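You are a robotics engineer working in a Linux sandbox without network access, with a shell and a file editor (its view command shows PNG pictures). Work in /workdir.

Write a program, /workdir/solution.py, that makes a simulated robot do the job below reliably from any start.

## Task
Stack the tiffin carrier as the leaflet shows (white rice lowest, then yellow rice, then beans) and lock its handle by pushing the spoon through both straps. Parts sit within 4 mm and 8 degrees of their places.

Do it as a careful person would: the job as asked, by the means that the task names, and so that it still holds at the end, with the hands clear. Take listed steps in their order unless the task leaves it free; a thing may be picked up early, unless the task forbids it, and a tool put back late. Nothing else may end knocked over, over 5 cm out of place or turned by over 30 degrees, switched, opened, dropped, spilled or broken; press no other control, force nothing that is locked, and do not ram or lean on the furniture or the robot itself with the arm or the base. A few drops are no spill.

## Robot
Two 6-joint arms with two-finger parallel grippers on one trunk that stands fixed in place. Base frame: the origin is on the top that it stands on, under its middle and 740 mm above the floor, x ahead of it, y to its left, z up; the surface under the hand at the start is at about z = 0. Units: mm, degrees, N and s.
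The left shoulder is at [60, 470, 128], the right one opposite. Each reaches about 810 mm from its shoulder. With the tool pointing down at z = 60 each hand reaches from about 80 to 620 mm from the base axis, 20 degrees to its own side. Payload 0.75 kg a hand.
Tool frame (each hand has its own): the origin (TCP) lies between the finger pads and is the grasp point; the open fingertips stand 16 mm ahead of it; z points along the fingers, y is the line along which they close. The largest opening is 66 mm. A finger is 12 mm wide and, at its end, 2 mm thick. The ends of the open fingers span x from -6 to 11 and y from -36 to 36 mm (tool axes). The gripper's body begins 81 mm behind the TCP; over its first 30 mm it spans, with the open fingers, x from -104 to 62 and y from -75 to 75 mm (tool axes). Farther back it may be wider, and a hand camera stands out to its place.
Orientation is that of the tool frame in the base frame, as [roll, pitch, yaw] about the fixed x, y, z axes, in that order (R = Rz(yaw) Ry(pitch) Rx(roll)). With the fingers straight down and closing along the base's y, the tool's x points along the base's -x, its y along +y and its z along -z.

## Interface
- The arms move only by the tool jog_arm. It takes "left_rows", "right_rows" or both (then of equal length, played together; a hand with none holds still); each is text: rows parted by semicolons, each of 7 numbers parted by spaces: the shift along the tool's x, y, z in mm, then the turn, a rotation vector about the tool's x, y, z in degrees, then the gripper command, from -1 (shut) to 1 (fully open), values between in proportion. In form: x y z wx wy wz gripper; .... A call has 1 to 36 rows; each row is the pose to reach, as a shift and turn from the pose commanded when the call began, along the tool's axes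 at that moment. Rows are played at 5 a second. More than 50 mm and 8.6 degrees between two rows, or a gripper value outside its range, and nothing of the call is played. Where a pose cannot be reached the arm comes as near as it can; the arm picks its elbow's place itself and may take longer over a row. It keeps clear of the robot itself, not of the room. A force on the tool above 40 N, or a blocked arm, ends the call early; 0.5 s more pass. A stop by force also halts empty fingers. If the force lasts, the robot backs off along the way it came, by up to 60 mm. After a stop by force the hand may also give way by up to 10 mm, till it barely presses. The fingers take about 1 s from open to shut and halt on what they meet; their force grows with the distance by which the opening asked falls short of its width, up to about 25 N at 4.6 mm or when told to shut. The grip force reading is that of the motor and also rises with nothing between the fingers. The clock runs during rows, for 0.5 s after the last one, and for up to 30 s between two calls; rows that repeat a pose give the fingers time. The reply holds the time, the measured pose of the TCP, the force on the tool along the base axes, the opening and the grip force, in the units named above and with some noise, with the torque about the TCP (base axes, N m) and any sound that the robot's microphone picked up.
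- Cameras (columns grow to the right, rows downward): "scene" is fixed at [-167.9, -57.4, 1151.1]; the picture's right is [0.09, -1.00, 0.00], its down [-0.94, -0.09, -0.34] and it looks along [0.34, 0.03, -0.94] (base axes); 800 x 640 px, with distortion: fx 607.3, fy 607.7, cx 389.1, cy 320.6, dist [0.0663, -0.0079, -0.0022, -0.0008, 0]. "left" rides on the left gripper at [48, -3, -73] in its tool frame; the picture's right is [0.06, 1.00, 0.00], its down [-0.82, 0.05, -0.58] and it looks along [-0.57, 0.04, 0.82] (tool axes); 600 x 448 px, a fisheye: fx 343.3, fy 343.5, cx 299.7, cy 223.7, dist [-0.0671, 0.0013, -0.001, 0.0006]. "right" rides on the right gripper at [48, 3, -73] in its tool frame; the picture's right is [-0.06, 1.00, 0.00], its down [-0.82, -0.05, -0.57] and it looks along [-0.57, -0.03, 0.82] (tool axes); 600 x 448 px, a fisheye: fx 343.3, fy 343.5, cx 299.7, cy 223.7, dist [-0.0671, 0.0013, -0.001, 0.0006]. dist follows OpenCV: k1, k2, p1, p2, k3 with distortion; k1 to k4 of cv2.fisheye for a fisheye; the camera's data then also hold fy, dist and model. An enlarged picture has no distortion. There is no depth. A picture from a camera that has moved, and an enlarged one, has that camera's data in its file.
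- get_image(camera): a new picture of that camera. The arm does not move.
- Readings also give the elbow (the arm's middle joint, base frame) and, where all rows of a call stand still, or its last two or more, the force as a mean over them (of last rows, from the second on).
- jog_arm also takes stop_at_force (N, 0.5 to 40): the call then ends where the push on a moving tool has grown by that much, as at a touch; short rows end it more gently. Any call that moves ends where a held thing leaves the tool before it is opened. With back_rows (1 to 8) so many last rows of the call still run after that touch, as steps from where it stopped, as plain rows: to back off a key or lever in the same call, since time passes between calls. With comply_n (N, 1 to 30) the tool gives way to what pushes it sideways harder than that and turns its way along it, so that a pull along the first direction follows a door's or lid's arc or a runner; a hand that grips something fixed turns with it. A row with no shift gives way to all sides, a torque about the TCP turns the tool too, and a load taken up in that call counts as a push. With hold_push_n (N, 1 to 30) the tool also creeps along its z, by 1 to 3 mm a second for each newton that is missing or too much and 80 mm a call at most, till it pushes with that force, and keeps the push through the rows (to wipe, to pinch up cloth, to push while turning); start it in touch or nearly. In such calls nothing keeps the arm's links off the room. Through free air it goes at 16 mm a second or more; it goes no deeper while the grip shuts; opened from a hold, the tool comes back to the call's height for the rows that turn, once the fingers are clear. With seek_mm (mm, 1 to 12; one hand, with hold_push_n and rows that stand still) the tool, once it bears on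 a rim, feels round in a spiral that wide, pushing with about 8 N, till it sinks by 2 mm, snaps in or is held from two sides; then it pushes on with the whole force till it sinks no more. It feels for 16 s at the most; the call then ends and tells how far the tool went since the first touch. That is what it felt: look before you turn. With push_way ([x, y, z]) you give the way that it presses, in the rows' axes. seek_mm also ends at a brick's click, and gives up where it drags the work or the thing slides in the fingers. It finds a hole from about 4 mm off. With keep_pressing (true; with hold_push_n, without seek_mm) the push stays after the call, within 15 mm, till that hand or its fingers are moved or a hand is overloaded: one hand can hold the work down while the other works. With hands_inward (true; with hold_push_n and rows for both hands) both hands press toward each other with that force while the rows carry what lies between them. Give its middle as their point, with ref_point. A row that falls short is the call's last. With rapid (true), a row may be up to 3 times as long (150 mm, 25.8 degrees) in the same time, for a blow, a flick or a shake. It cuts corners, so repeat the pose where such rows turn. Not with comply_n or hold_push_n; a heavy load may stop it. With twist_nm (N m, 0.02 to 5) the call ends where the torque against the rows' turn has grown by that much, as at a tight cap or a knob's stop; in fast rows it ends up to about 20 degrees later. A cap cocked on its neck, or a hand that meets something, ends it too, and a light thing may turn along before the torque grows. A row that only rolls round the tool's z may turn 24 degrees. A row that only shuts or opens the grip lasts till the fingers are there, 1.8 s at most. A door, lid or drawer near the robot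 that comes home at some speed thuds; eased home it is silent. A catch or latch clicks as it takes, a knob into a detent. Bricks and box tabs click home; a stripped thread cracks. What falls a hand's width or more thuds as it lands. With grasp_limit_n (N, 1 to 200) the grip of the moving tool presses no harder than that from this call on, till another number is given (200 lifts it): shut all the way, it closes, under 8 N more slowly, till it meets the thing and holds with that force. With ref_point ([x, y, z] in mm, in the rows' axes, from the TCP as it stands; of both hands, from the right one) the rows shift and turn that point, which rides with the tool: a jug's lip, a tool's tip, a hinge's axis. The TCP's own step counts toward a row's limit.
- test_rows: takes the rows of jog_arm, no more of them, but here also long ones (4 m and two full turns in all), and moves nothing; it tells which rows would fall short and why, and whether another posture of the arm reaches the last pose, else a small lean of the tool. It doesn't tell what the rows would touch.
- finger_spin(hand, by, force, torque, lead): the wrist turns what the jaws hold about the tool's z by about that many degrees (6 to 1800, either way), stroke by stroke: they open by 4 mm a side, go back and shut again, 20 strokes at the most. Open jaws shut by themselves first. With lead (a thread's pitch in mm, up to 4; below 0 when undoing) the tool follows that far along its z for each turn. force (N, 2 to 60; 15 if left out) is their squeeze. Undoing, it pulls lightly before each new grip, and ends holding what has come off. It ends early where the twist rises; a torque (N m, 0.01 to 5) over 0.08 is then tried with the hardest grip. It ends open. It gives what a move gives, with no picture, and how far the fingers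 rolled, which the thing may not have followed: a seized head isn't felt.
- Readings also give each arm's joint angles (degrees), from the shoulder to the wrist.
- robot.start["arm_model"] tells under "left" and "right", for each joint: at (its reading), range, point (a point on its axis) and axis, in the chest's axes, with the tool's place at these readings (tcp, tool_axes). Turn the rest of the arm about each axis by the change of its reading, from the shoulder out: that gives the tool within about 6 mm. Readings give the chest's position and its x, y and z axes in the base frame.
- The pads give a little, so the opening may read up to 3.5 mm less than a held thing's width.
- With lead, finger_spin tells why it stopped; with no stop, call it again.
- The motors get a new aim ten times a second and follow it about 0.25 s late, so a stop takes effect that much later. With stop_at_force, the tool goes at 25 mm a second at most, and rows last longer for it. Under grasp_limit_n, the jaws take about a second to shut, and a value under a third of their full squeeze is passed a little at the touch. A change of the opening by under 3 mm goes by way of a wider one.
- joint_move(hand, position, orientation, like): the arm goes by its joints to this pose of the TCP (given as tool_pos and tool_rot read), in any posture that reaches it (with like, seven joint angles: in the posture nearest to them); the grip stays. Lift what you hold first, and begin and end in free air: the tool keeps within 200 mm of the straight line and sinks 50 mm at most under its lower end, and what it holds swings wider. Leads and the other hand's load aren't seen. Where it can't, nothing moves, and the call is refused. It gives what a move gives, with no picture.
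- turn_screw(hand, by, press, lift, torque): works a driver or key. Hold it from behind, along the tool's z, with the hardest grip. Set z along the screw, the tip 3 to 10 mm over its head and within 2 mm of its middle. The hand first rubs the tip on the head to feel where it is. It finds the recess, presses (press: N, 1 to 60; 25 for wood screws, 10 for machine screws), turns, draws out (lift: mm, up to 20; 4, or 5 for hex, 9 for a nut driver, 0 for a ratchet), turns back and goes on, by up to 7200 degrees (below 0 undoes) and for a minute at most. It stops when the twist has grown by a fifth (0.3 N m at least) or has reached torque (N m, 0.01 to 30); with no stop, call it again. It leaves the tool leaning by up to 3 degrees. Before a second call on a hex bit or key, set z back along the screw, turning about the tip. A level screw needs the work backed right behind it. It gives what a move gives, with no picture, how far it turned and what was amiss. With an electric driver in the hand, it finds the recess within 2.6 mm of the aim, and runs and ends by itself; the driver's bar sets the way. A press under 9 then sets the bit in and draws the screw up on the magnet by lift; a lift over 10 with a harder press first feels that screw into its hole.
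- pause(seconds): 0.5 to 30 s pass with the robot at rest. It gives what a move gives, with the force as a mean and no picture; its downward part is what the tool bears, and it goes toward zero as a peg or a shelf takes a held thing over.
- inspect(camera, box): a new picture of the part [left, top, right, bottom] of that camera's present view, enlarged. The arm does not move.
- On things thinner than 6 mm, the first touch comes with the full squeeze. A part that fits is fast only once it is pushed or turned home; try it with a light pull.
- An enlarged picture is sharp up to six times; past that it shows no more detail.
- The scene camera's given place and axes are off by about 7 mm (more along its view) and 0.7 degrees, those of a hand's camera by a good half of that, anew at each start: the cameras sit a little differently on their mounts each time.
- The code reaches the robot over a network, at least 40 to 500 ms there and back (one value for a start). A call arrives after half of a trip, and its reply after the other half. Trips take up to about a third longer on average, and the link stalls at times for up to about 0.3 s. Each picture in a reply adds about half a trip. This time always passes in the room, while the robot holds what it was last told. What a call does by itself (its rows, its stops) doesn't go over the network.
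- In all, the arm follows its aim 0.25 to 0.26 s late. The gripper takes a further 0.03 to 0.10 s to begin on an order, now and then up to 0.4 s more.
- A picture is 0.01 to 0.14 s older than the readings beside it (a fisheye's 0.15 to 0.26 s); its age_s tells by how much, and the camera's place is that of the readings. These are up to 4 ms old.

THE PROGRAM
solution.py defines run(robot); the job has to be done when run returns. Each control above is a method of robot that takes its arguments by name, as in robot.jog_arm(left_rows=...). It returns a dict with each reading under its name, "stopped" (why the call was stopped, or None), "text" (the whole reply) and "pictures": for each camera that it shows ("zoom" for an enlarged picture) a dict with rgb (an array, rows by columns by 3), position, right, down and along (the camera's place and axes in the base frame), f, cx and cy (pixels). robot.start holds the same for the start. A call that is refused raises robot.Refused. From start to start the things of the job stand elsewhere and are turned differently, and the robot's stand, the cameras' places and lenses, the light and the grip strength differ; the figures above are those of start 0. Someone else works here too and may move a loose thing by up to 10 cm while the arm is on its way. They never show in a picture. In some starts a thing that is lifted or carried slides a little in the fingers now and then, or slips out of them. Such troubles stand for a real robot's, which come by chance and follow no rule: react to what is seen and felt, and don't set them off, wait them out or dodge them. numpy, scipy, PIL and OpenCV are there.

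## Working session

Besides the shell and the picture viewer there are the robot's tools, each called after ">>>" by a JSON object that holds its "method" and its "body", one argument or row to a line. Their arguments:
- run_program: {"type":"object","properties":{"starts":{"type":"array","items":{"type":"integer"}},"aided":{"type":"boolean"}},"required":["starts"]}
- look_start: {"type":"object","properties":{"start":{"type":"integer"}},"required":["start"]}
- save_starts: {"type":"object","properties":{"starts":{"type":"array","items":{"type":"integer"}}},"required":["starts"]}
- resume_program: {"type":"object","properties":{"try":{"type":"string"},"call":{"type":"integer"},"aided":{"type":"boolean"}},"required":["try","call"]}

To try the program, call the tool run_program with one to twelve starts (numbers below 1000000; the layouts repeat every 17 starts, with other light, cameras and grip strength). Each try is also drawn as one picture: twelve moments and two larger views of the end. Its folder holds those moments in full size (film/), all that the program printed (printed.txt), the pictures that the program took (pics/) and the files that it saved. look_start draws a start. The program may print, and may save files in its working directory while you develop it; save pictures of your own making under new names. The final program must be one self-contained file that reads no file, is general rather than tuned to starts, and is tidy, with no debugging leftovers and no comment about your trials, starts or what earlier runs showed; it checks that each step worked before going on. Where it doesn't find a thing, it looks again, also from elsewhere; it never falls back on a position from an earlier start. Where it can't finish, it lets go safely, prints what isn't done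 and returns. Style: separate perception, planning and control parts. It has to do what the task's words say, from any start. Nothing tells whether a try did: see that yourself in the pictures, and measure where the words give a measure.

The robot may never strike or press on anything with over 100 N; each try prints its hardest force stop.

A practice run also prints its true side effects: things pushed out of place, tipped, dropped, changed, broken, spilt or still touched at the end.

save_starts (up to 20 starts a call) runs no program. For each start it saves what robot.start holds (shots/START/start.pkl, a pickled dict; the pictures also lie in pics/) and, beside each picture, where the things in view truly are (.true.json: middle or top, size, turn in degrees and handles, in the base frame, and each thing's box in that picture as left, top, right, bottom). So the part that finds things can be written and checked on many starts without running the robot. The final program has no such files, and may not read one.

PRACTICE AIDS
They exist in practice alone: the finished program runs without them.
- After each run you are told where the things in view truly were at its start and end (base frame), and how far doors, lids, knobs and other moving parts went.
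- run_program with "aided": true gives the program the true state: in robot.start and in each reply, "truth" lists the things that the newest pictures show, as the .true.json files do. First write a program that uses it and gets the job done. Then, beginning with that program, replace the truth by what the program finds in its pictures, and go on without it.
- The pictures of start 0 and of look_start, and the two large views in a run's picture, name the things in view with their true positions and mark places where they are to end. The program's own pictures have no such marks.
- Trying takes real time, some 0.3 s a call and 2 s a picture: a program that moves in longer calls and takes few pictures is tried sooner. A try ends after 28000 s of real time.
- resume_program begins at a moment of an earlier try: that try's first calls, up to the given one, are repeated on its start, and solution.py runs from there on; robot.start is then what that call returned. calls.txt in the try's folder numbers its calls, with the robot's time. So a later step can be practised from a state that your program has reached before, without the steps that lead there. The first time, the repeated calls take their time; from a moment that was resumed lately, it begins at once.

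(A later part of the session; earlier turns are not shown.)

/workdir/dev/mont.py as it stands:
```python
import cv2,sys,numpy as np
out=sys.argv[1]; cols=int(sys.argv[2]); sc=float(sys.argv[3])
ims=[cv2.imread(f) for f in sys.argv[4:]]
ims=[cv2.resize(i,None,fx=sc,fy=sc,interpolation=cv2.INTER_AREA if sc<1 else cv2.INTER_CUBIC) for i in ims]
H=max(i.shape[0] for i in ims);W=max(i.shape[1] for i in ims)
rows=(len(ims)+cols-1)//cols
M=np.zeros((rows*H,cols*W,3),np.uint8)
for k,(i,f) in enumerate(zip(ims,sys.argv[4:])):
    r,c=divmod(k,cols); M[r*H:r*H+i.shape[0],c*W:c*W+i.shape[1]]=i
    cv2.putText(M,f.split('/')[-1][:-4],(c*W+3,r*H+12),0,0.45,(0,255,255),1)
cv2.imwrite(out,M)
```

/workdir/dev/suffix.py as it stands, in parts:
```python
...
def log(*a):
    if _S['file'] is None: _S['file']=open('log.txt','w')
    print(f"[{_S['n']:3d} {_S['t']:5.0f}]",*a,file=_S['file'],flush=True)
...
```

```bash
cd /workdir && show(){ awk -F'[][]' -v a=$2 -v b=$3 '{split($2,x," "); if (x[1]>=a && x[1]<=b) print}' runs/$1/log.txt | grep -v "wide " | cut -c1-${4:-170}; }; grep -n "TROUBLE" runs/019_start68/log.txt | head -1; n=$(grep -m1 TROUBLE runs/019_start68/log.txt | tr -d '[' | awk '{print $1}'); show 019_start68 $((n-9)) $((n+9)) | grep -v "fit "; echo; show 019_start73 80 106 | grep -v " frame  "; cat > /tmp/show.sh <<'EOF'
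#!/bin/bash
awk -F'[][]' -v a=$2 -v b=$3 '{split($2,x," "); if (x[1]>=a && x[1]<=b) print}' /workdir/runs/$1/log.txt | cut -c1-${4:-170}
EOF
chmod +x /tmp/show.sh
```

```text
116:[ 70   137] == TROUBLE the right arm was stopped: stopped in row 5 (right hand): the held thing left the tool; the commanded pose is now the measured one
[ 61   125]   WATCH white rice est c[ -0.2   0.  228.9] rpy[-0.3  0.2  0.5] z199.9 true c[ -0.7  -0.7 229. ] yaw1 tilt0 F[227.5 -56.8][229.0, -57.0]t0
[ 62   126]  move r  2 want[ 0.    0.    1.1   0.   -1.01  0.17] miss[-0.01 -0.14  0.14  0.08 -0.2  -0.16] xyz[-0.2  0.1  0.3] sag[ 0.02 -1.44 -0.55 -0.05 -0.1  -0.29] F[
[ 63   126]   WATCH white rice est c[  0.2  -0.1 223.8] rpy[-0.2  0.2  0.6] z194.8 true c[ -0.7  -0.7 223. ] yaw1 tilt0 F[227.5 -56.8][229.0, -57.0]t0
[ 64   130]  move r 12 want[ 0.22 -0.65  9.68 -0.28 -9.16  0.83] miss[-0.08 -0.03 -0.31 -0.22  0.32 -0.09] xyz[ 1.2 -0.5  1.8] sag[ 0.03 -1.3  -0.69 -0.13  0.1  -0.13] F[
[ 64   130] == steer white rice
[ 66   130]   WATCH white rice est c[ -1.4   4.1 168.6] rpy[-9.9 -0.6  0.1] z140.0 true c[  1.3  -4.3 168. ] yaw0 tilt10 F[227.4 -56.7][228.0, -57.0]t0
[ 67   134]  move r  7 want[ 1.8  -5.44  6.68 -2.99 -8.62  1.91] miss[-0.31 -0.07  0.49 -0.03 -0.54 -0.1 ] xyz[ 2.1 -0.8 -2. ] sag[-0.1  -1.38 -0.16  0.08 -0.36 -0.25] F[
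[ 68   134]   WATCH white rice est c[ -2.3   4.7 169.2] rpy[-10.9  -1.5  -0.4] z140.7 true c[  1.9  -5.  169. ] yaw0 tilt12 F[227.2 -56.9][227.0, -58.0]t0
[ 69   136] STOPPED time: 136.2
right_joint angles: [73.5, -3.4, 0.0, 95.6, -5.4, 72.0, -73.0]
right_elbow: [73.0, -430.3, 430.8]
[ 70   137] == TROUBLE the right arm was stopped: stopped in row 5 (right hand): the held thing left the tool; the commanded pose is now the measured one
[ 70   137] == recover white rice
[ 70   137] == release white rice 24.0
[ 71   139]  jaws right 22 -> 22.1
[ 72   141]  move r  5 want[ 0.3  -1.13 -3.16  0.01  4.3  -0.03] miss[-0.29  0.34 -0.16  0.29  0.35 -0.09] xyz[ 0.9 -0.3 -1.7] sag[-0.13 -0.39 -0.95  0.2   0.3  -0.06] F[
[ 73   142]  move r  2 want[ 0.    0.11 -2.99  0.04  2.88 -0.21] miss[ 0.05  0.08 -0.11  0.13  0.19  0.09] xyz[-0.8  0.1 -0.1] sag[ 0.17 -0.74 -0.77 -0.09 -0.07  0.03] F[
[ 74   142] == identify white rice [227.2 -56.9]  white rice: n368 0.69 0.69 0.69 0.42
[ 76   142]   WATCH white rice est c[-1.9  0.8 32.4] rpy[ 0.  -0.   0.2] z3.4 true c[ 2.1 -0.8 32. ] yaw-1 tilt0 F[227.1 -56.4][226.0, -58.0]t0
[ 76   142] == in_place white rice True
[ 76   142] == plan yellow rice left cost 4.0 tilt 8 at [-5.3 50.8 38.4] last True [227.  -56.5  57. ]
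[ 76   142] == pick yellow rice
[ 76   142] == park  right
[ 77   155]  move r 18 want[-36.31  -9.46   4.08   2.09  11.84  35.91] miss[ 0.08 -0.44  0.28 -0.01 -0.36 -0.53] xyz[-0.8 -0.1  0.9] sag[-0.15 -0.94 -0.38 -0.14 -0.47 -0.
[ 78   160]  move r 18 want[-36.57  -9.07   3.82   2.11  12.27  36.63] miss[ 0.21 -0.49  0.24  0.13 -0.1   0.16] xyz[-1.7  1.3  0.8] sag[-0.03 -0.6  -0.46 -0.04 -0.13  0.
[ 79   165]  move l 19 want[ -3.84 -15.75  30.7   13.41 -14.29 -75.  ] miss[ 0.2  -0.26  0.04 -0.11  0.2  -0.03] xyz[0.2 1.5 1.7] sag[ 0.21 -1.49 -0.08 -0.17 -0.14 -0.09]

[ 80   201]  move l  2 want[ 0.99 -0.25  0.   -1.31  0.   -1.74] miss[ 0.06  0.31 -0.15  0.2  -0.06 -0.09] xyz[ 1.6 -0.5 -1.6] sag[ 0.1  -0.8  -1.35 -0.01  0.46 -0.08] F[
[ 81   201]    fit r white rice  q0.74 n326 d[-0.1  0.4  5.2 -0.1  0.1  0.8] sd[1.3 1.8 1.6 0.6 0.7 0.6]
[ 81   201]   WATCH white rice est c[ -1.2  -1.9 226. ] rpy[0.2 0.6 0.9] z197.0 true c[  1.    1.7 226. ] yaw1 tilt1 F[252.7  67.3][252.0, 69.0]t0
[ 82   205]  move l 13 want[ -0.12  -2.12  12.47  -0.18 -10.95   1.06] miss[-0.03  0.49 -0.74 -0.1   0.54 -0.11] xyz[ 0.2 -1.4  0.1] sag[ 0.04 -1.11 -1.21 -0.21  0.53 -0.
[ 82   205] == steer white rice
[ 83   205]    fit r white rice  q0.75 n342 d[ 0.  -0.6  0.1 -0.1 -0.1  0.1] sd[2.4 2.6 2.7 0.5 0.7 0.6]
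[ 84   205]    fit l white rice  q0.73 n243 d[ 0.2 -0.  -0.5  0.  -0.1 -0.2] sd[0.5 0.4 0.5 0.3 0.4 0.3]
[ 84   205]   WATCH white rice est c[ -0.    1.2 178.1] rpy[-0.2  0.2  0.2] z149.1 true c[  0.3  -1.4 178. ] yaw0 tilt0 F[252.7  67.3][252.0, 69.0]t0
[ 85   209]  move l  7 want[ 0.03 -0.22  3.76  0.23 -3.78  0.33] miss[-0.04  0.   -0.15  0.06  0.14 -0.03] xyz[-0.1 -0.1  0.8] sag[ 0.03 -1.45 -0.66 -0.03  0.    0.01] F[
[ 86   209]    fit r white rice  q0.76 n342 d[ 0.3  0.   0.1  0.  -0.1 -0.1] sd[1.9 1.7 2.  0.4 0.6 0.5]
[ 87   209]    fit l white rice  q0.73 n237 d[ 0.1 -0.  -0.2  0.  -0.1 -0.1] sd[0.4 0.3 0.4 0.2 0.3 0.2]
[ 87   209]   WATCH white rice est c[  0.4  -0.1 160.5] rpy[ 0.1 -0.1 -0.1] z131.5 true c[  0.   0. 160.] yaw0 tilt0 F[252.7  67.3][252.0, 69.0]t0
[ 88   213]  move l  9 want[ 0.03  0.8   6.62 -0.1  -7.33  0.17] miss[ 0.05 -0.18 -0.02 -0.23 -0.24 -0.06] xyz[ 0.1 -1.   1.5] sag[ 0.03 -1.45 -0.66 -0.03  0.    0.01] F[
[ 88   213] == steer white rice
[ 89   213]    fit r white rice  q0.20 n328 d[ 1.  -0.1 -5.5  0.1  0.1 -0. ] sd[2.2 2.2 2.4 0.4 0.6 0.5]
[ 90   213]    fit l white rice  q0.18 n207 d[-0.2  0.1 -0.1 -0.1 -0.1  0. ] sd[0.5 0.3 0.4 0.2 0.5 0.2]
[ 90   213] == TROUBLE the white rice and the frame are not both to be seen
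[ 90   213] == recover white rice
[ 90   213] == withdraw white rice
[ 90   213] == post_watcher white rice
[ 91   219]  move r 13 want[ 30.34  -7.8   14.93 -23.63 -16.9   78.64] miss[-0.51 -0.26  0.21  0.37  0.31 -0.56] xyz[ 2.  -2.9  0.1] sag[-0.31 -1.09 -0.18  0.02  0.23 -0.
[ 93   223] STOPPED time: 222.6
[ 94   224] == TROUBLE the left arm was stopped: stopped in row 7 (left hand): the held thing left the tool; the commanded pose is now the measured one
[ 94   224] == recover white rice
[ 94   224] == release white rice 24.0
[ 95   226]  jaws left 22 -> 21.9
[ 96   228]  move l  5 want[ 0.1  -0.17 -4.34  0.    4.51 -0.04] miss[ 0.03 -0.22  0.76  0.18 -0.22 -0.03] xyz[-0.4  2.3 -2.3] sag[-0.01 -1.29 -0.08  0.14 -0.18  0.11] F[
[ 97   230]  move l  2 want[ 0.    0.08 -2.98 -0.    2.9  -0.08] miss[ 0.01 -0.1   0.07  0.13 -0.05 -0.03] xyz[0.3 0.5 0.4] sag[-0.04 -1.06 -0.84 -0.03  0.02  0.14] F[-2.
[ 98   230] == identify white rice [253.1  67.6]  white rice: n294 0.65 0.65 0.62 0.34
[ 99   230]    fit r white rice  q0.75 n362 d[ 0.2 -0.1  0.   0.  -0.   0.1] sd[0.6 0.7 0.6 0.3 0.4 0.9]
[100   230]    fit l white rice  q0.74 n261 d[ 1.1 -2.2  0.6 -0.2 -0.3 -0.1] sd[5.5 5.  4.2 0.6 0.9 1. ]
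[100   230]   WATCH white rice est c[ 1.8 -1.1 32.8] rpy[-0.2 -0.1 -0.2] z3.8 true c[-1.7  1.1 32. ] yaw0 tilt0 F[264.3  78.3][267.0, 83.0]t0
[100   230] == in_place white rice True
[100   230] == plan yellow rice left cost 0.2 tilt 0 at [ 0.  51.1 38. ] last True [264.7  78.4  56.7]
[100   230] == pick yellow rice
[100   230] == park  right
[101   242]  move r 21 want[-76.38 -21.97   6.67   5.48  33.67 -17.57] miss[ 0.79  0.01 -0.64 -0.5  -0.2   0.28] xyz[2.1 1.5 3.2] sag[ 0.15 -0.87 -0.33 -0.18 -0.06  0.29]
[102   248]  move l 21 want[ 20.69 -13.27  25.06   0.86 -11.67 -63.78] miss[-0.03 -0.24 -0.1   0.31  0.09  0.52] xyz[0.4 0.8 2.1] sag[-0.05 -0.98 -0.58 -0.16 -0.04  0.28]
[103   253]  move l 21 want[ 20.8  -13.08  25.26   0.56 -11.81 -64.56] miss[ 0.06 -0.31  0.04  0.03 -0.04  0.14] xyz[0.  0.4 1.3] sag[ 0.03 -0.73 -0.44 -0.17 -0.08 -0.17]
[104   253]    fit l yellow rice q0.82 n233 d[ 0.  -1.   0.4  0.   0.1  0.2] sd[5.2 5.1 3.8 0.9 0.9 1.1]
[105   256]  move l  7 want[ 0.05  4.3   5.68 -0.07 -9.78 -0.24] miss[-0.05  0.14  0.28 -0.23 -0.52 -0.48] xyz[-0.3 -0.9 -1.9] sag[-0.08 -0.54 -0.3  -0.09 -0.07 -0.42] F[
[106   256]    fit l yellow rice q0.73 n250 d[ 0.3 -1.  -0.2  0.1 -0.1  0. ] sd[2.4 2.4 2.1 0.5 0.6 0.6]
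[106   256] == close_on yellow rice
```

```bash
cd /workdir && /tmp/show.sh 019_start68 55 70 | grep -v "wide\|frame" | cut -c1-200; grep -A22 -m1 STOPPED runs/019_start68/log.txt | head -24 | cut -c1-150;  R=runs/019_start68; python3 dev/mont.py /tmp/m.png 3 0.7 $R/ov_063.jpg $R/ov_065.jpg $R/ov_066.jpg runs/019_start73/ov_087.jpg runs/019_start73/ov_089.jpg runs/019_start73/ov_090.jpg
```

```text
[ 55   118]  move r 26 want[  5.4   -4.51  -8.25   0.8   12.46 -67.14] miss[-0.09 -0.43  0.16 -0.   -0.2   0.11] xyz[-0.2 -1.1  1.7] sag[ 0.02 -1.24 -0.87 -0.13 -0.08 -0.
[ 56   121]  move r  9 want[15.09 11.65 -4.32 -0.   -6.87 -0.13] miss[-0.18  0.39 -0.23  0.13  0.07 -0.35] xyz[ 1.2  1.  -1.5] sag[ 0.1  -0.82 -1.03 -0.12  0.13 -0.21] F[
[ 57   121] == steer white rice
[ 58   121]    fit l white rice  q0.68 n366 d[ 2.4 -1.9 -8.7 -2.1 -0.8 -0.6] sd[5.9 4.7 5.2 1.1 1.  1.3]
[ 59   121]    fit r white rice  q0.29 n245 d[ 0.3 -0.5 -0.2  0.1  0.2  0.1] sd[0.5 0.3 0.4 0.3 0.4 0.2]
[ 59   121]   WATCH white rice est c[ -1.6  -1.7 215.3] rpy[-3.  -0.6 -1.4] z186.3 true c[  1.4  -0.  221. ] yaw-1 tilt3 F[227.2 -57. ][229.0, -57.0]t0
[ 60   125]  move r  4 want[ 0.   -2.05  1.58  0.   -1.9  -1.78] miss[ 0.03  0.08 -0.02 -0.15  0.07  0.2 ] xyz[ 0.3 -0.1 -0.5] sag[ 0.03 -1.34 -0.56 -0.21 -0.04 -0.08] F[
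[ 61   125]    fit l white rice  q0.68 n349 d[-0.8 -0.9  6.4  0.6 -0.   0.3] sd[1.6 1.5 2.2 0.6 0.7 0.7]
[ 61   125]   WATCH white rice est c[ -0.2   0.  228.9] rpy[-0.3  0.2  0.5] z199.9 true c[ -0.7  -0.7 229. ] yaw1 tilt0 F[227.5 -56.8][229.0, -57.0]t0
[ 62   126]  move r  2 want[ 0.    0.    1.1   0.   -1.01  0.17] miss[-0.01 -0.14  0.14  0.08 -0.2  -0.16] xyz[-0.2  0.1  0.3] sag[ 0.02 -1.44 -0.55 -0.05 -0.1  -0.29] F[
[ 63   126]    fit l white rice  q0.69 n354 d[ 0.1 -0.3  0.3  0.1 -0.1  0.1] sd[1.2 1.2 1.5 0.4 0.5 0.6]
[ 63   126]   WATCH white rice est c[  0.2  -0.1 223.8] rpy[-0.2  0.2  0.6] z194.8 true c[ -0.7  -0.7 223. ] yaw1 tilt0 F[227.5 -56.8][229.0, -57.0]t0
[ 64   130]  move r 12 want[ 0.22 -0.65  9.68 -0.28 -9.16  0.83] miss[-0.08 -0.03 -0.31 -0.22  0.32 -0.09] xyz[ 1.2 -0.5  1.8] sag[ 0.03 -1.3  -0.69 -0.13  0.1  -0.13] F[
[ 64   130] == steer white rice
[ 65   130]    fit l white rice  q0.24 n399 d[-1.6 -0.7 -3.9 -0.7  0.1  0. ] sd[2.5 2.2 2.7 0.5 0.6 0.7]
[ 66   130]    fit r white rice  q0.65 n222 d[ 0.4 -0.9 -4.1 -0.9 -0.  -0.4] sd[2.1 1.1 2.1 0.5 0.5 0.7]
[ 66   130]   WATCH white rice est c[ -1.4   4.1 168.6] rpy[-9.9 -0.6  0.1] z140.0 true c[  1.3  -4.3 168. ] yaw0 tilt10 F[227.4 -56.7][228.0, -57.0]t0
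[ 67   134]  move r  7 want[ 1.8  -5.44  6.68 -2.99 -8.62  1.91] miss[-0.31 -0.07  0.49 -0.03 -0.54 -0.1 ] xyz[ 2.1 -0.8 -2. ] sag[-0.1  -1.38 -0.16  0.08 -0.36 -0.25] F[
[ 68   134]    fit l white rice  q0.23 n401 d[-1.8  1.2 -2.4 -0.2  0.4 -0. ] sd[2.7 2.2 2.9 0.6 0.6 0.6]
[ 68   134]   WATCH white rice est c[ -2.3   4.7 169.2] rpy[-10.9  -1.5  -0.4] z140.7 true c[  1.9  -5.  169. ] yaw0 tilt12 F[227.2 -56.9][227.0, -58.0]t0
[ 69   136] STOPPED time: 136.2
[ 70   137] == TROUBLE the right arm was stopped: stopped in row 5 (right hand): the held thing left the tool; the commanded pose is now the measured one
[ 70   137] == recover white rice
[ 70   137] == release white rice 24.0
[ 69   136] STOPPED time: 136.2
left_tool_pos: [326.4, 45.3, 234.1]
left_tool_rot: [178.4, 18.2, 46.3]
left_wrist_force: [1.1, -2.1, 0.9]
left_ft_torque: [-0.06, 0.0, 0.03]
left_grip_width: 65.9
left_gripper_force: 0.1
left_joint angles: [50.9, 27.0, 0.0, 52.3, 17.9, 96.4, -79.9]
left_elbow: [177.7, 323.1, 365.0]
right_tool_pos: [189.5, -95.3, 228.3]
right_tool_rot: [-163.3, -0.6, -32.7]
right_wrist_force: [-1.6, -4.8, -3.0]
right_ft_torque: [0.05, -0.07, -0.05]
right_grip_width: 0.1
right_gripper_force: 25.8
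right_joint angles: [73.5, -3.4, 0.0, 95.6, -5.4, 72.0, -73.0]
right_elbow: [73.0, -430.3, 430.8]
right j
[ 70   137] == TROUBLE the right arm was stopped: stopped in row 5 (right hand): the held thing left the tool; the commanded pose is now the measured 
[ 70   137] == recover white rice
[ 70   137] == release white rice 24.0
[ 71   139]  jaws right 22 -> 22.1
[ 72   141]  move r  5 want[ 0.3  -1.13 -3.16  0.01  4.3  -0.03] miss[-0.29  0.34 -0.16  0.29  0.35 -0.09] xyz[ 0.9 -0.3 -1.7] sag[-0.13 -0.39 -0.95  
```

View /tmp/m.png

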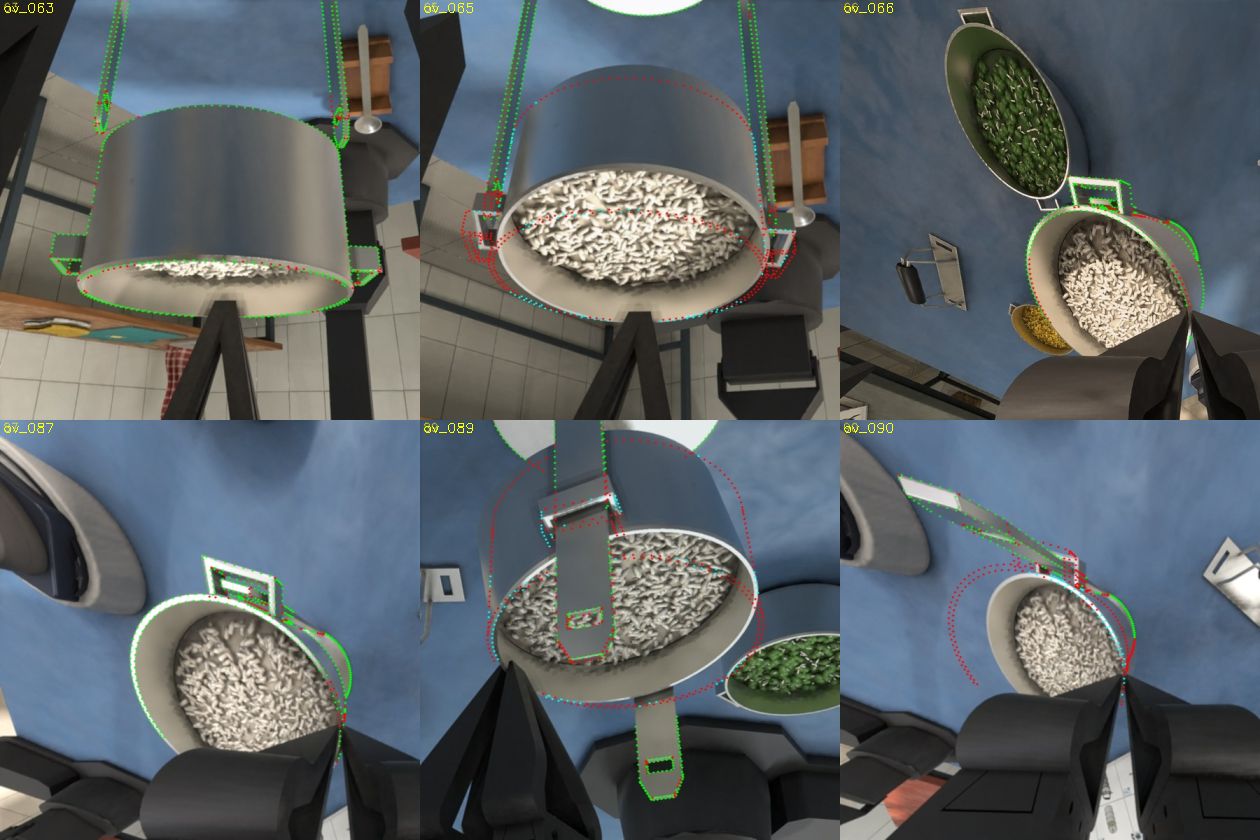

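```bash
cd /workdir && ls src dev && wc -l src/*.py && cat build.sh && cat src/00_head.py src/10_geom.py src/20_things.py
```

```text
dev:
Ts.pkl
a.png
b.png
chk_found.py
dim_frame.pkl
dim_handle.pkl
dim_lid.pkl
dim_spoon.pkl
dim_tier.pkl
err.py
faults.py
fing.py
fing2.py
he.py
kin.py
layouts.py
lib.py
m0.png
m1.png
m2.png
meas.py
meas2.py
models0.py
mont.py
r2.py
rect.py
suffix.py
t_base.py
t_col.py
t_col2.py
t_find.py
t_fric.py
t_kin.py
t_lag.py
t_leaf.py
t_leaf2.py
t_plan.py
t_route.py
t_route2.py
t_spoon.py
t_why.py
truth.py

src:
00_head.py
10_geom.py
20_things.py
25_kin.py
30_fit.py
40_room.py
50_find.py
60_plan.py
70_arm.py
75_bench.py
80_job.py
   34 src/00_head.py
  192 src/10_geom.py
  197 src/20_things.py
   61 src/25_kin.py
  205 src/30_fit.py
  248 src/40_room.py
  189 src/50_find.py
  296 src/60_plan.py
  130 src/70_arm.py
   88 src/75_bench.py
  500 src/80_job.py
 2140 total
#!/bin/sh
cd /workdir; cat src/*.py > solution.py; [ "$1" = final ] || cat dev/suffix.py >> solution.py; [ "$1" != faults ] || cat dev/faults.py >> solution.py; python3 -c "exec(open('solution.py').read())"; wc -l solution.py
"""Stack a tiffin carrier and lock its handle with the spoon.

Parts of the program:
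  geometry    poses, twists and the shapes of the things
  perception  pictures, edge fitting and a filter that keeps the room's state
  planning    arm kinematics, clearances, grasps and viewpoints
  control     arm motion, picking, threading and the job itself

Lengths are in mm, angles in degrees unless a name says otherwise.
"""
import contextlib
import copy
import functools
import itertools

import cv2
import numpy as np
from scipy.sparse.csgraph import dijkstra
from scipy.spatial import ConvexHull
from scipy.spatial.transform import Rotation

X, Y, Z = np.eye(3)
HANDS = ("left", "right")
FAR = 45.0


class Trouble(Exception):
    """A step did not work out."""


class NoWay(Trouble):
    """An arm cannot get to where it should."""


# ----------------------------------------------------------------------------
# Geometry
# ----------------------------------------------------------------------------

def pose(rotation=None, position=(0, 0, 0)):
    T = np.eye(4)
    if rotation is not None:
        T[:3, :3] = rotation
    T[:3, 3] = position
    return T


def shift(x, y, z):
    return pose(None, (x, y, z))


def turn(axis, degrees):
    x, y, z = axis
    K = np.array([[0, -z, y], [z, 0, -x], [-y, x, 0]])
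    a = np.radians(degrees)
    return pose(np.eye(3) + np.sin(a) * K + (1 - np.cos(a)) * K @ K)


def standing(x, y, yaw, z=0.0):
    return shift(x, y, z) @ turn(Z, yaw)


def inverse(T):
    return pose(T[:3, :3].T, -T[:3, :3].T @ T[:3, 3])


def apply(T, points):
    return np.asarray(points, float) @ T[:3, :3].T + T[:3, 3]


def from_step(step):
    """Pose of a step: a shift followed by a rotation vector in degrees."""
    return pose(Rotation.from_rotvec(step[3:], degrees=True).as_matrix(), step[:3])


def to_step(T):
    return np.r_[T[:3, 3], Rotation.from_matrix(T[:3, :3]).as_rotvec(degrees=True)]


def carry_step(T):
    """Matrix that takes a small step in frame T to the same step in T's parent."""
    R = T[:3, :3]
    A = np.zeros((6, 6))
    A[:3, :3] = A[3:, 3:] = R
    A[:3, 3:] = np.cross(T[:3, 3], R.T).T * np.radians(1)
    return A


def unit(v):
    v = np.asarray(v, float)
    return v / (np.linalg.norm(v, axis=-1, keepdims=True) + 1e-12)


def norm(v):
    return float(np.linalg.norm(v))


def heading(v):
    return float(np.degrees(np.arctan2(v[1], v[0])))


def wrap(angle, period=360.0):
    return (angle + period / 2) % period - period / 2


def tilt_of(T):
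    return float(np.degrees(np.arccos(np.clip(T[2, 2], -1, 1))))


def box_corners(x, y, z):
    return np.array(list(itertools.product(x, y, z)), float)


def ring(radius, z, count=24):
    a = np.arange(count) * 2 * np.pi / count
    return np.c_[radius * np.cos(a), radius * np.sin(a), np.full(count, float(z))]


class Shape:
    """A rigid body as visible edges and as convex solids that hide and collide."""

    def __init__(self):
        self.points = np.zeros((0, 3))
        self.tangents = np.zeros((0, 3))
        self.rods = []
        self.solids = []
        self.skin = np.zeros((0, 3))
        self.low, self.high = np.full(3, np.inf), np.full(3, -np.inf)

    def _add(self, points, tangents):
        self.points = np.r_[self.points, points]
        self.tangents = np.r_[self.tangents, np.broadcast_to(unit(tangents), points.shape)]

    def path(self, corners, closed=False, spacing=3.0):
        corners = np.asarray(corners, float)
        ends = np.roll(corners, -1, 0) if closed else corners[1:]
        for a, b in zip(corners, ends):
            length = norm(b - a)
            count = int(max(length / spacing, min(length / 1.3, 6)) + 0.5) or 1
            self._add(a + np.outer((np.arange(count) + 0.5) / count, b - a), b - a)

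    def oval(self, radius, z, x=0.0, width=None, spacing=3.0):
        width = width or radius
        count = int(max(np.pi * (radius + width) / spacing, 32))
        a = np.arange(count) * 2 * np.pi / count
        self._add(np.c_[x + radius * np.cos(a), width * np.sin(a), np.full(count, float(z))],
                  np.c_[-radius * np.sin(a), width * np.cos(a), np.zeros(count)])

    def cut(self, outline, depth):
        """Edges of a flat outline drawn out along `depth`."""
        outline = np.asarray(outline, float)
        self.path(outline, closed=True)
        self.path(outline + depth, closed=True)
        for corner in outline:
            self.path([corner, corner + depth])

    def solid(self, corners):
        hull = ConvexHull(np.asarray(corners, float))
        planes = hull.equations
        self.solids.append(planes[np.unique(planes.round(3), axis=0, return_index=True)[1]])
        skin = [self.skin]
        for face in hull.points[hull.simplices]:
            for a, b in zip(face, np.roll(face, 1, 0)):
                skin.append(np.linspace(a, b, int(norm(b - a) / 12) + 2))
        skin = np.concatenate(skin)
        self.skin = skin[np.unique((skin / 6).round(), axis=0, return_index=True)[1]]
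        self.low, self.high = np.minimum(self.low, hull.min_bound), np.maximum(self.high, hull.max_bound)

    def block(self, x, y, z):
        self.solid(box_corners(x, y, z))

    def rod(self, a, b, radius):
        """A cylinder: its outline depends on where it is seen from."""
        a, b = np.array(a, float), np.array(b, float)
        self.rods.append((a, b, radius))
        along = unit(b - a)
        side = unit(np.cross(along, X if abs(along[0]) < 0.9 else Y))
        section = ring(radius, 0, 24 if radius > 5 else 6) @ np.array([side, np.cross(along, side), along])
        self.solid(np.r_[a + section, b + section])

    def edges(self, eye):
        """Edge points and their directions, for an eye in the shape's frame."""
        points, tangents = [self.points], [self.tangents]
        for a, b, radius in self.rods:
            along = unit(b - a)
            away = eye - a - along * ((eye - a) @ along)
            cosine = radius / norm(away)
            if cosine < 0.98:
                count = int(norm(b - a) / 2.5) + 1
                spine = a + np.outer((np.arange(count) + 0.5) / count, b - a) + radius * cosine * unit(away)
                side = radius * np.sqrt(1 - cosine ** 2) * np.cross(along, unit(away))
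                points += [spine + side, spine - side]
                tangents.append(np.tile(along, (2 * count, 1)))
        return np.concatenate(points), np.concatenate(tangents)

    def hides(self, eye, points, margin):
        """Which sight lines pass through a solid grown by `margin`."""
        hidden = np.zeros(len(points), bool)
        for planes in self.solids:
            at_eye = planes[:, :3] @ eye + planes[:, 3] - margin
            rate = (points - eye) @ planes[:, :3].T
            rate[np.abs(rate) < 1e-9] = 1e-9
            crossing = -at_eye / rate
            enter = np.where(rate < 0, crossing, 0).max(1, initial=0)
            leave = np.where(rate > 0, crossing, 1).min(1, initial=1)
            hidden |= enter < leave
        return hidden

    def gap(self, points):
        """About how far the nearest of the points is from the solids, up to FAR."""
        points = points[((points > self.low - FAR) & (points < self.high + FAR)).all(1)]
        if not len(points):
            return FAR
        return min([FAR] + [(points @ p[:, :3].T + p[:, 3]).max(1).min() for p in self.solids])


def clearance(bodies, others):
    """Least distance, up to FAR, between two lists of (shape, pose)."""
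    least = FAR
    for (a, A), (b, B) in itertools.product(bodies, others):
        between = inverse(A) @ B
        apart = norm(apply(between, b.low + b.high) + between[:3, 3] - a.low - a.high) / 2
        if apart < (norm(a.high - a.low) + norm(b.high - b.low)) / 2 + least:
            least = min(least, a.gap(apply(between, b.skin)), b.gap(apply(inverse(between), a.skin)))
    return least


# ----------------------------------------------------------------------------
# Geometry: the things and the robot
# ----------------------------------------------------------------------------

STRAP_TOP = 185.0
STRAP_IN, STRAP_OUT = 55.0, 57.5
HOLE_LOW, HOLE_HIGH = 168.0, 174.0
LOOP_DROP = 16.9      # underside of a tier's loops, below its rim
PLATE_END = 66.0
ROLLER_Z = 50.3
SPOON_TIP, SPOON_STEM, SPOON_BOWL = -99.5, 42.0, 79.0
BOWL_WIDTHS = (24, 31)
SPOON_HOME = 13.0     # the spoon's middle, from the carrier's axis toward its bowl
SPOON_WAIT = 79.0     # its tip, from that axis, before it goes in
FINGER_STOP = 78.0    # how near to that axis the fingers may bring it
FINGERTIP = np.array([2.5, 0.0, 16.0])
EMPTY = 0.7           # jaws that shut further than this hold nothing


def frame_shape():
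    s = Shape()
    s.oval(57.7, 0)
    s.oval(57.7, 3)
    s.solid(np.r_[ring(57.7, 0), ring(57.7, 3)])
    half = [(9, 3), (9, 177), (5, STRAP_TOP)]
    outline = half + [(-y, z) for y, z in half[::-1]]
    hole = [(5.6, HOLE_LOW), (5.6, HOLE_HIGH), (-5.6, HOLE_HIGH), (-5.6, HOLE_LOW)]
    for k in (1, -1):
        x = (k * STRAP_IN, k * STRAP_OUT)
        for cut in (outline, hole):
            s.cut([(x[0], y, z) for y, z in cut], (x[1] - x[0]) * X)
        s.block(x, (-9, 9), (0, HOLE_LOW))
        s.block(x, (5.6, 9), (HOLE_LOW - 1, 177))
        s.block(x, (-9, -5.6), (HOLE_LOW - 1, 177))
        s.solid(np.r_[box_corners(x, (-9, 9), (HOLE_HIGH, 177)), box_corners(x, (-5, 5), (STRAP_TOP,))])
    return s


def tier_shape(height):
    s = Shape()
    s.oval(52, height)
    s.oval(50.3, height)
    s.oval(51.9, 4)
    s.rod((0, 0, 4), (0, 0, height), 51.9)
    s.solid(np.r_[ring(49, 0), ring(49, 4)])
    z = (height - LOOP_DROP, height - 8.1)
    for k in (1, -1):
        for x, y in ((62, 12.7), (59.7, 10.4)):
            root = np.sqrt(52 ** 2 - y ** 2)
            for level in z:
                s.path([(k * root, y, level), (k * x, y, level), (k * x, -y, level), (k * root, -y, level)])
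            for side in (y, -y):
                s.path([(k * x, side, z[0]), (k * x, side, z[1])])
        s.block((k * 59.7, k * 62), (-12.7, 12.7), z)
        for m in (1, -1):
            s.block((k * 49, k * 62), (m * 10.4, m * 12.7), z)
    return s


def lid_shape():
    s = Shape()
    for radius, z in ((53, 4.4), (53, 6.3), (11.8, 15.1), (11.8, 24)):
        s.oval(radius, z)
    s.rod((0, 0, 15.1), (0, 0, 24), 11.8)
    s.solid(np.r_[ring(53, 4.4), ring(53, 6.3), ring(12, 12)])
    return s


def handle_shape():
    s = Shape()
    s.cut([(PLATE_END, 17, 0), (PLATE_END, -17, 0), (-PLATE_END, -17, 0), (-PLATE_END, 17, 0)], 3 * Z)
    s.block((-53.5, 53.5), (-17, 17), (0, 3))
    s.rod((-30, 0, ROLLER_Z), (30, 0, ROLLER_Z), 7.7)
    for k in (1, -1):
        s.cut([(k * 53.5, 10.2, 0), (k * 59, 10.2, 0), (k * 59, -10.2, 0), (k * 53.5, -10.2, 0)], 3 * Z)
        s.block((k * 59, k * PLATE_END), (-17, 17), (0, 3))
        for m in (1, -1):
            s.block((k * 50, k * PLATE_END), (m * 10.2, m * 17), (0, 3))
            s.rod((k * 44, m * 14, 3), (k * 44, m * 14, 30.2), 1.6)
            s.rod((k * 44, m * 14, 30.2), (k * 39.6, m * 1.8, ROLLER_Z), 1.6)
    return s


def spoon_shape():
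    s = Shape()
    half = [(58, 4), (SPOON_TIP + 8.5, 4), (SPOON_TIP, 1.7)]
    top = np.array([(x, y, 0) for x, y in half + [(x, -y) for x, y in half[::-1]]], float)
    s.path(top)
    s.path(top - 2 * Z)
    s.solid(np.r_[top, top - 2 * Z])
    s.oval(20.7, 0, x=SPOON_BOWL, width=14.25)
    s.solid(np.r_[ring(1, 0, 16) * (20.5, 14, 1), ring(1, -6, 8) * (6, 4, 1)] + SPOON_BOWL * X)
    return s


def boxes(*spans):
    s = Shape()
    for span in spans:
        s.block(*span)
    return s


def leaflet_shape():
    s = Shape()
    s.solid(np.r_[box_corners((-210, 210), (-100, 100), (0,)), box_corners((-210, 210), (35, 100), (268,))])
    return s


def stand_shape():
    """The mast and the bases of both arms."""
    s = Shape()
    s.solid(np.r_[ring(54, 0, 12), ring(54, 95, 12)])
    s.block((-120, 35), (-45, 45), (95, 600))
    for y in (470, -470):
        for radius, top in ((108, 5), (70, 82), (52, 150)):
            s.solid(np.r_[ring(radius, 0, 12), ring(radius, top, 12)] + (60, y, 0))
    return s


@functools.lru_cache(maxsize=None)
def finger_shape(opening):
    s = Shape()
    for k in (1, -1):
        def at(*corners):
            return np.array([(x, k * (opening / 2 + 0.3 + y), z) for x, y, z in corners])

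        s.path(at((-16.8, 4, -24), (-2.5, 0, 16), (7.6, 0, 16), (7.6, 1.5, 16), (13.9, 14.6, -14)), spacing=1.5)
        s.solid(at((-2.5, 0, 16), (7.6, 0, 16), (-2.5, 1.5, 16), (7.6, 1.5, 16),
                   (-16.8, 4, -24), (16, 4, -24), (-14, 18, -24), (16, 18, -24)))
        s.solid(at(*box_corners((-16.8, 16), (4, 18), (-24,)), *box_corners((-25, 28), (5, 26), (-38, -52)),
                   *box_corners((-19, 19), (5, 26), (-70,))))
    return s


FRAME = frame_shape()
BLOCK = boxes(((-55, 55), (-25, 25), (0, 12)), ((-51.5, -41.5), (-25, 25), (12, 24)),
              ((43.5, 53.5), (-25, 25), (12, 24)))
LEAFLET = leaflet_shape()
PALM = boxes(((-20, 22), (-76, 76), (-98, -67)), ((-32, 32), (-45, 45), (-112, -81)),
             ((-104, -30), (-23, 23), (-137, -95)), ((30, 63), (-16, 16), (-112, -70)),
             ((-34, 32), (-32, 32), (-225, -97)))
FOREARM = boxes(((0, 300), (-36, 36), (-36, 36)))
UPPER_ARM = boxes(((-30, 30), (-50, 50), (150, 260)), ((-30, 95), (-55, 55), (260, 335)))
STAND = stand_shape()


def grasp(point, yaw, lean=0.0, roll=0.0):
    """Tool pose with the fingertips at `point`: camera toward `yaw`, fingers leaning that way."""
    return (shift(*point) @ turn(Z, yaw) @ turn(X, roll) @ turn(Y, -lean)
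            @ pose(np.diag([-1.0, 1.0, -1.0])) @ shift(*-FINGERTIP))


class Part:
    """One loose part: its shape, its height in the stack and the ways to hold it.

    `grips` are (cost, tool pose in the part's frame), and hold as well after any
    of the `turns`. `widths` bounds what the jaws meet and `opening` how wide they
    come to it. At the height `entry` the part begins to thread over the straps.
    """

    def __init__(self, name, shape, seat, entry, widths, opening, grips, turns=(0, 180), rest=np.eye(4)):
        self.name, self.shape, self.seat, self.entry, self.rest = name, shape, seat, entry, rest
        self.widths, self.opening, self.grips, self.turns = widths, opening, grips, turns


def tier_part(name, height, seat):
    grips = []
    for angle, side, lean in itertools.product(range(30, 151, 6), (90, -90), range(-40, 41, 8)):
        point = apply(turn(Z, angle), (51.1, 0, height - 12 + abs(lean) / 20))
        grips.append(((lean / 25) ** 2 + ((angle - 90) / 60) ** 2, grasp(point, angle + side, lean)))
    return Part(name, tier_shape(height), seat, STRAP_TOP + LOOP_DROP - height, (EMPTY, 5), 22, grips)


def lid_part():
    grips = [((lean / 25) ** 2, grasp((0, 0, 16), 0, lean) @ shift(0, 0, lean / 15)) for lean in range(0, 41, 8)]
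    return Part("lid", lid_shape(), 140.6, STRAP_TOP - 4.4, (18.5, 26.5), 44, grips, turns=range(0, 360, 15))


def handle_part():
    grips = [((lean / 25) ** 2 + (roll / 20) ** 2, grasp((0, 0, ROLLER_Z), 0, lean, roll) @ shift(0, 0, 9))
             for lean in range(-32, 33, 8) for roll in range(-40, 41, 8)]
    return Part("handle", handle_shape(), HOLE_LOW - 3, STRAP_TOP, (10.5, 18.5), 38, grips)


def spoon_part():
    grips = [(((lean - yaw / 22) / 30) ** 2 + (yaw == 0) + cost, grasp((x, 0, -1), yaw, lean) @ shift(0, 0, depth))
             for x, depth, cost in ((SPOON_STEM, 3.5, 0), (SPOON_BOWL, 5.5, 5))
             for yaw in (0, 180) for lean in range(-40, 41, 4)]
    return Part("spoon", spoon_shape(), HOLE_LOW + 2, None, (5, 9.5), 48, grips, (0,), shift(0, 0, 4.8) @ turn(Y, -1.6))


TIERS = [tier_part("white rice", 58, 3), tier_part("yellow rice", 50, 57), tier_part("beans", 42, 103)]
LID, HANDLE, SPOON = lid_part(), handle_part(), spoon_part()
PARTS = TIERS + [LID, HANDLE, SPOON]
SHAPES = {"frame": FRAME, "block": BLOCK, "leaflet": LEAFLET, **{part.name: part.shape for part in PARTS}}
```

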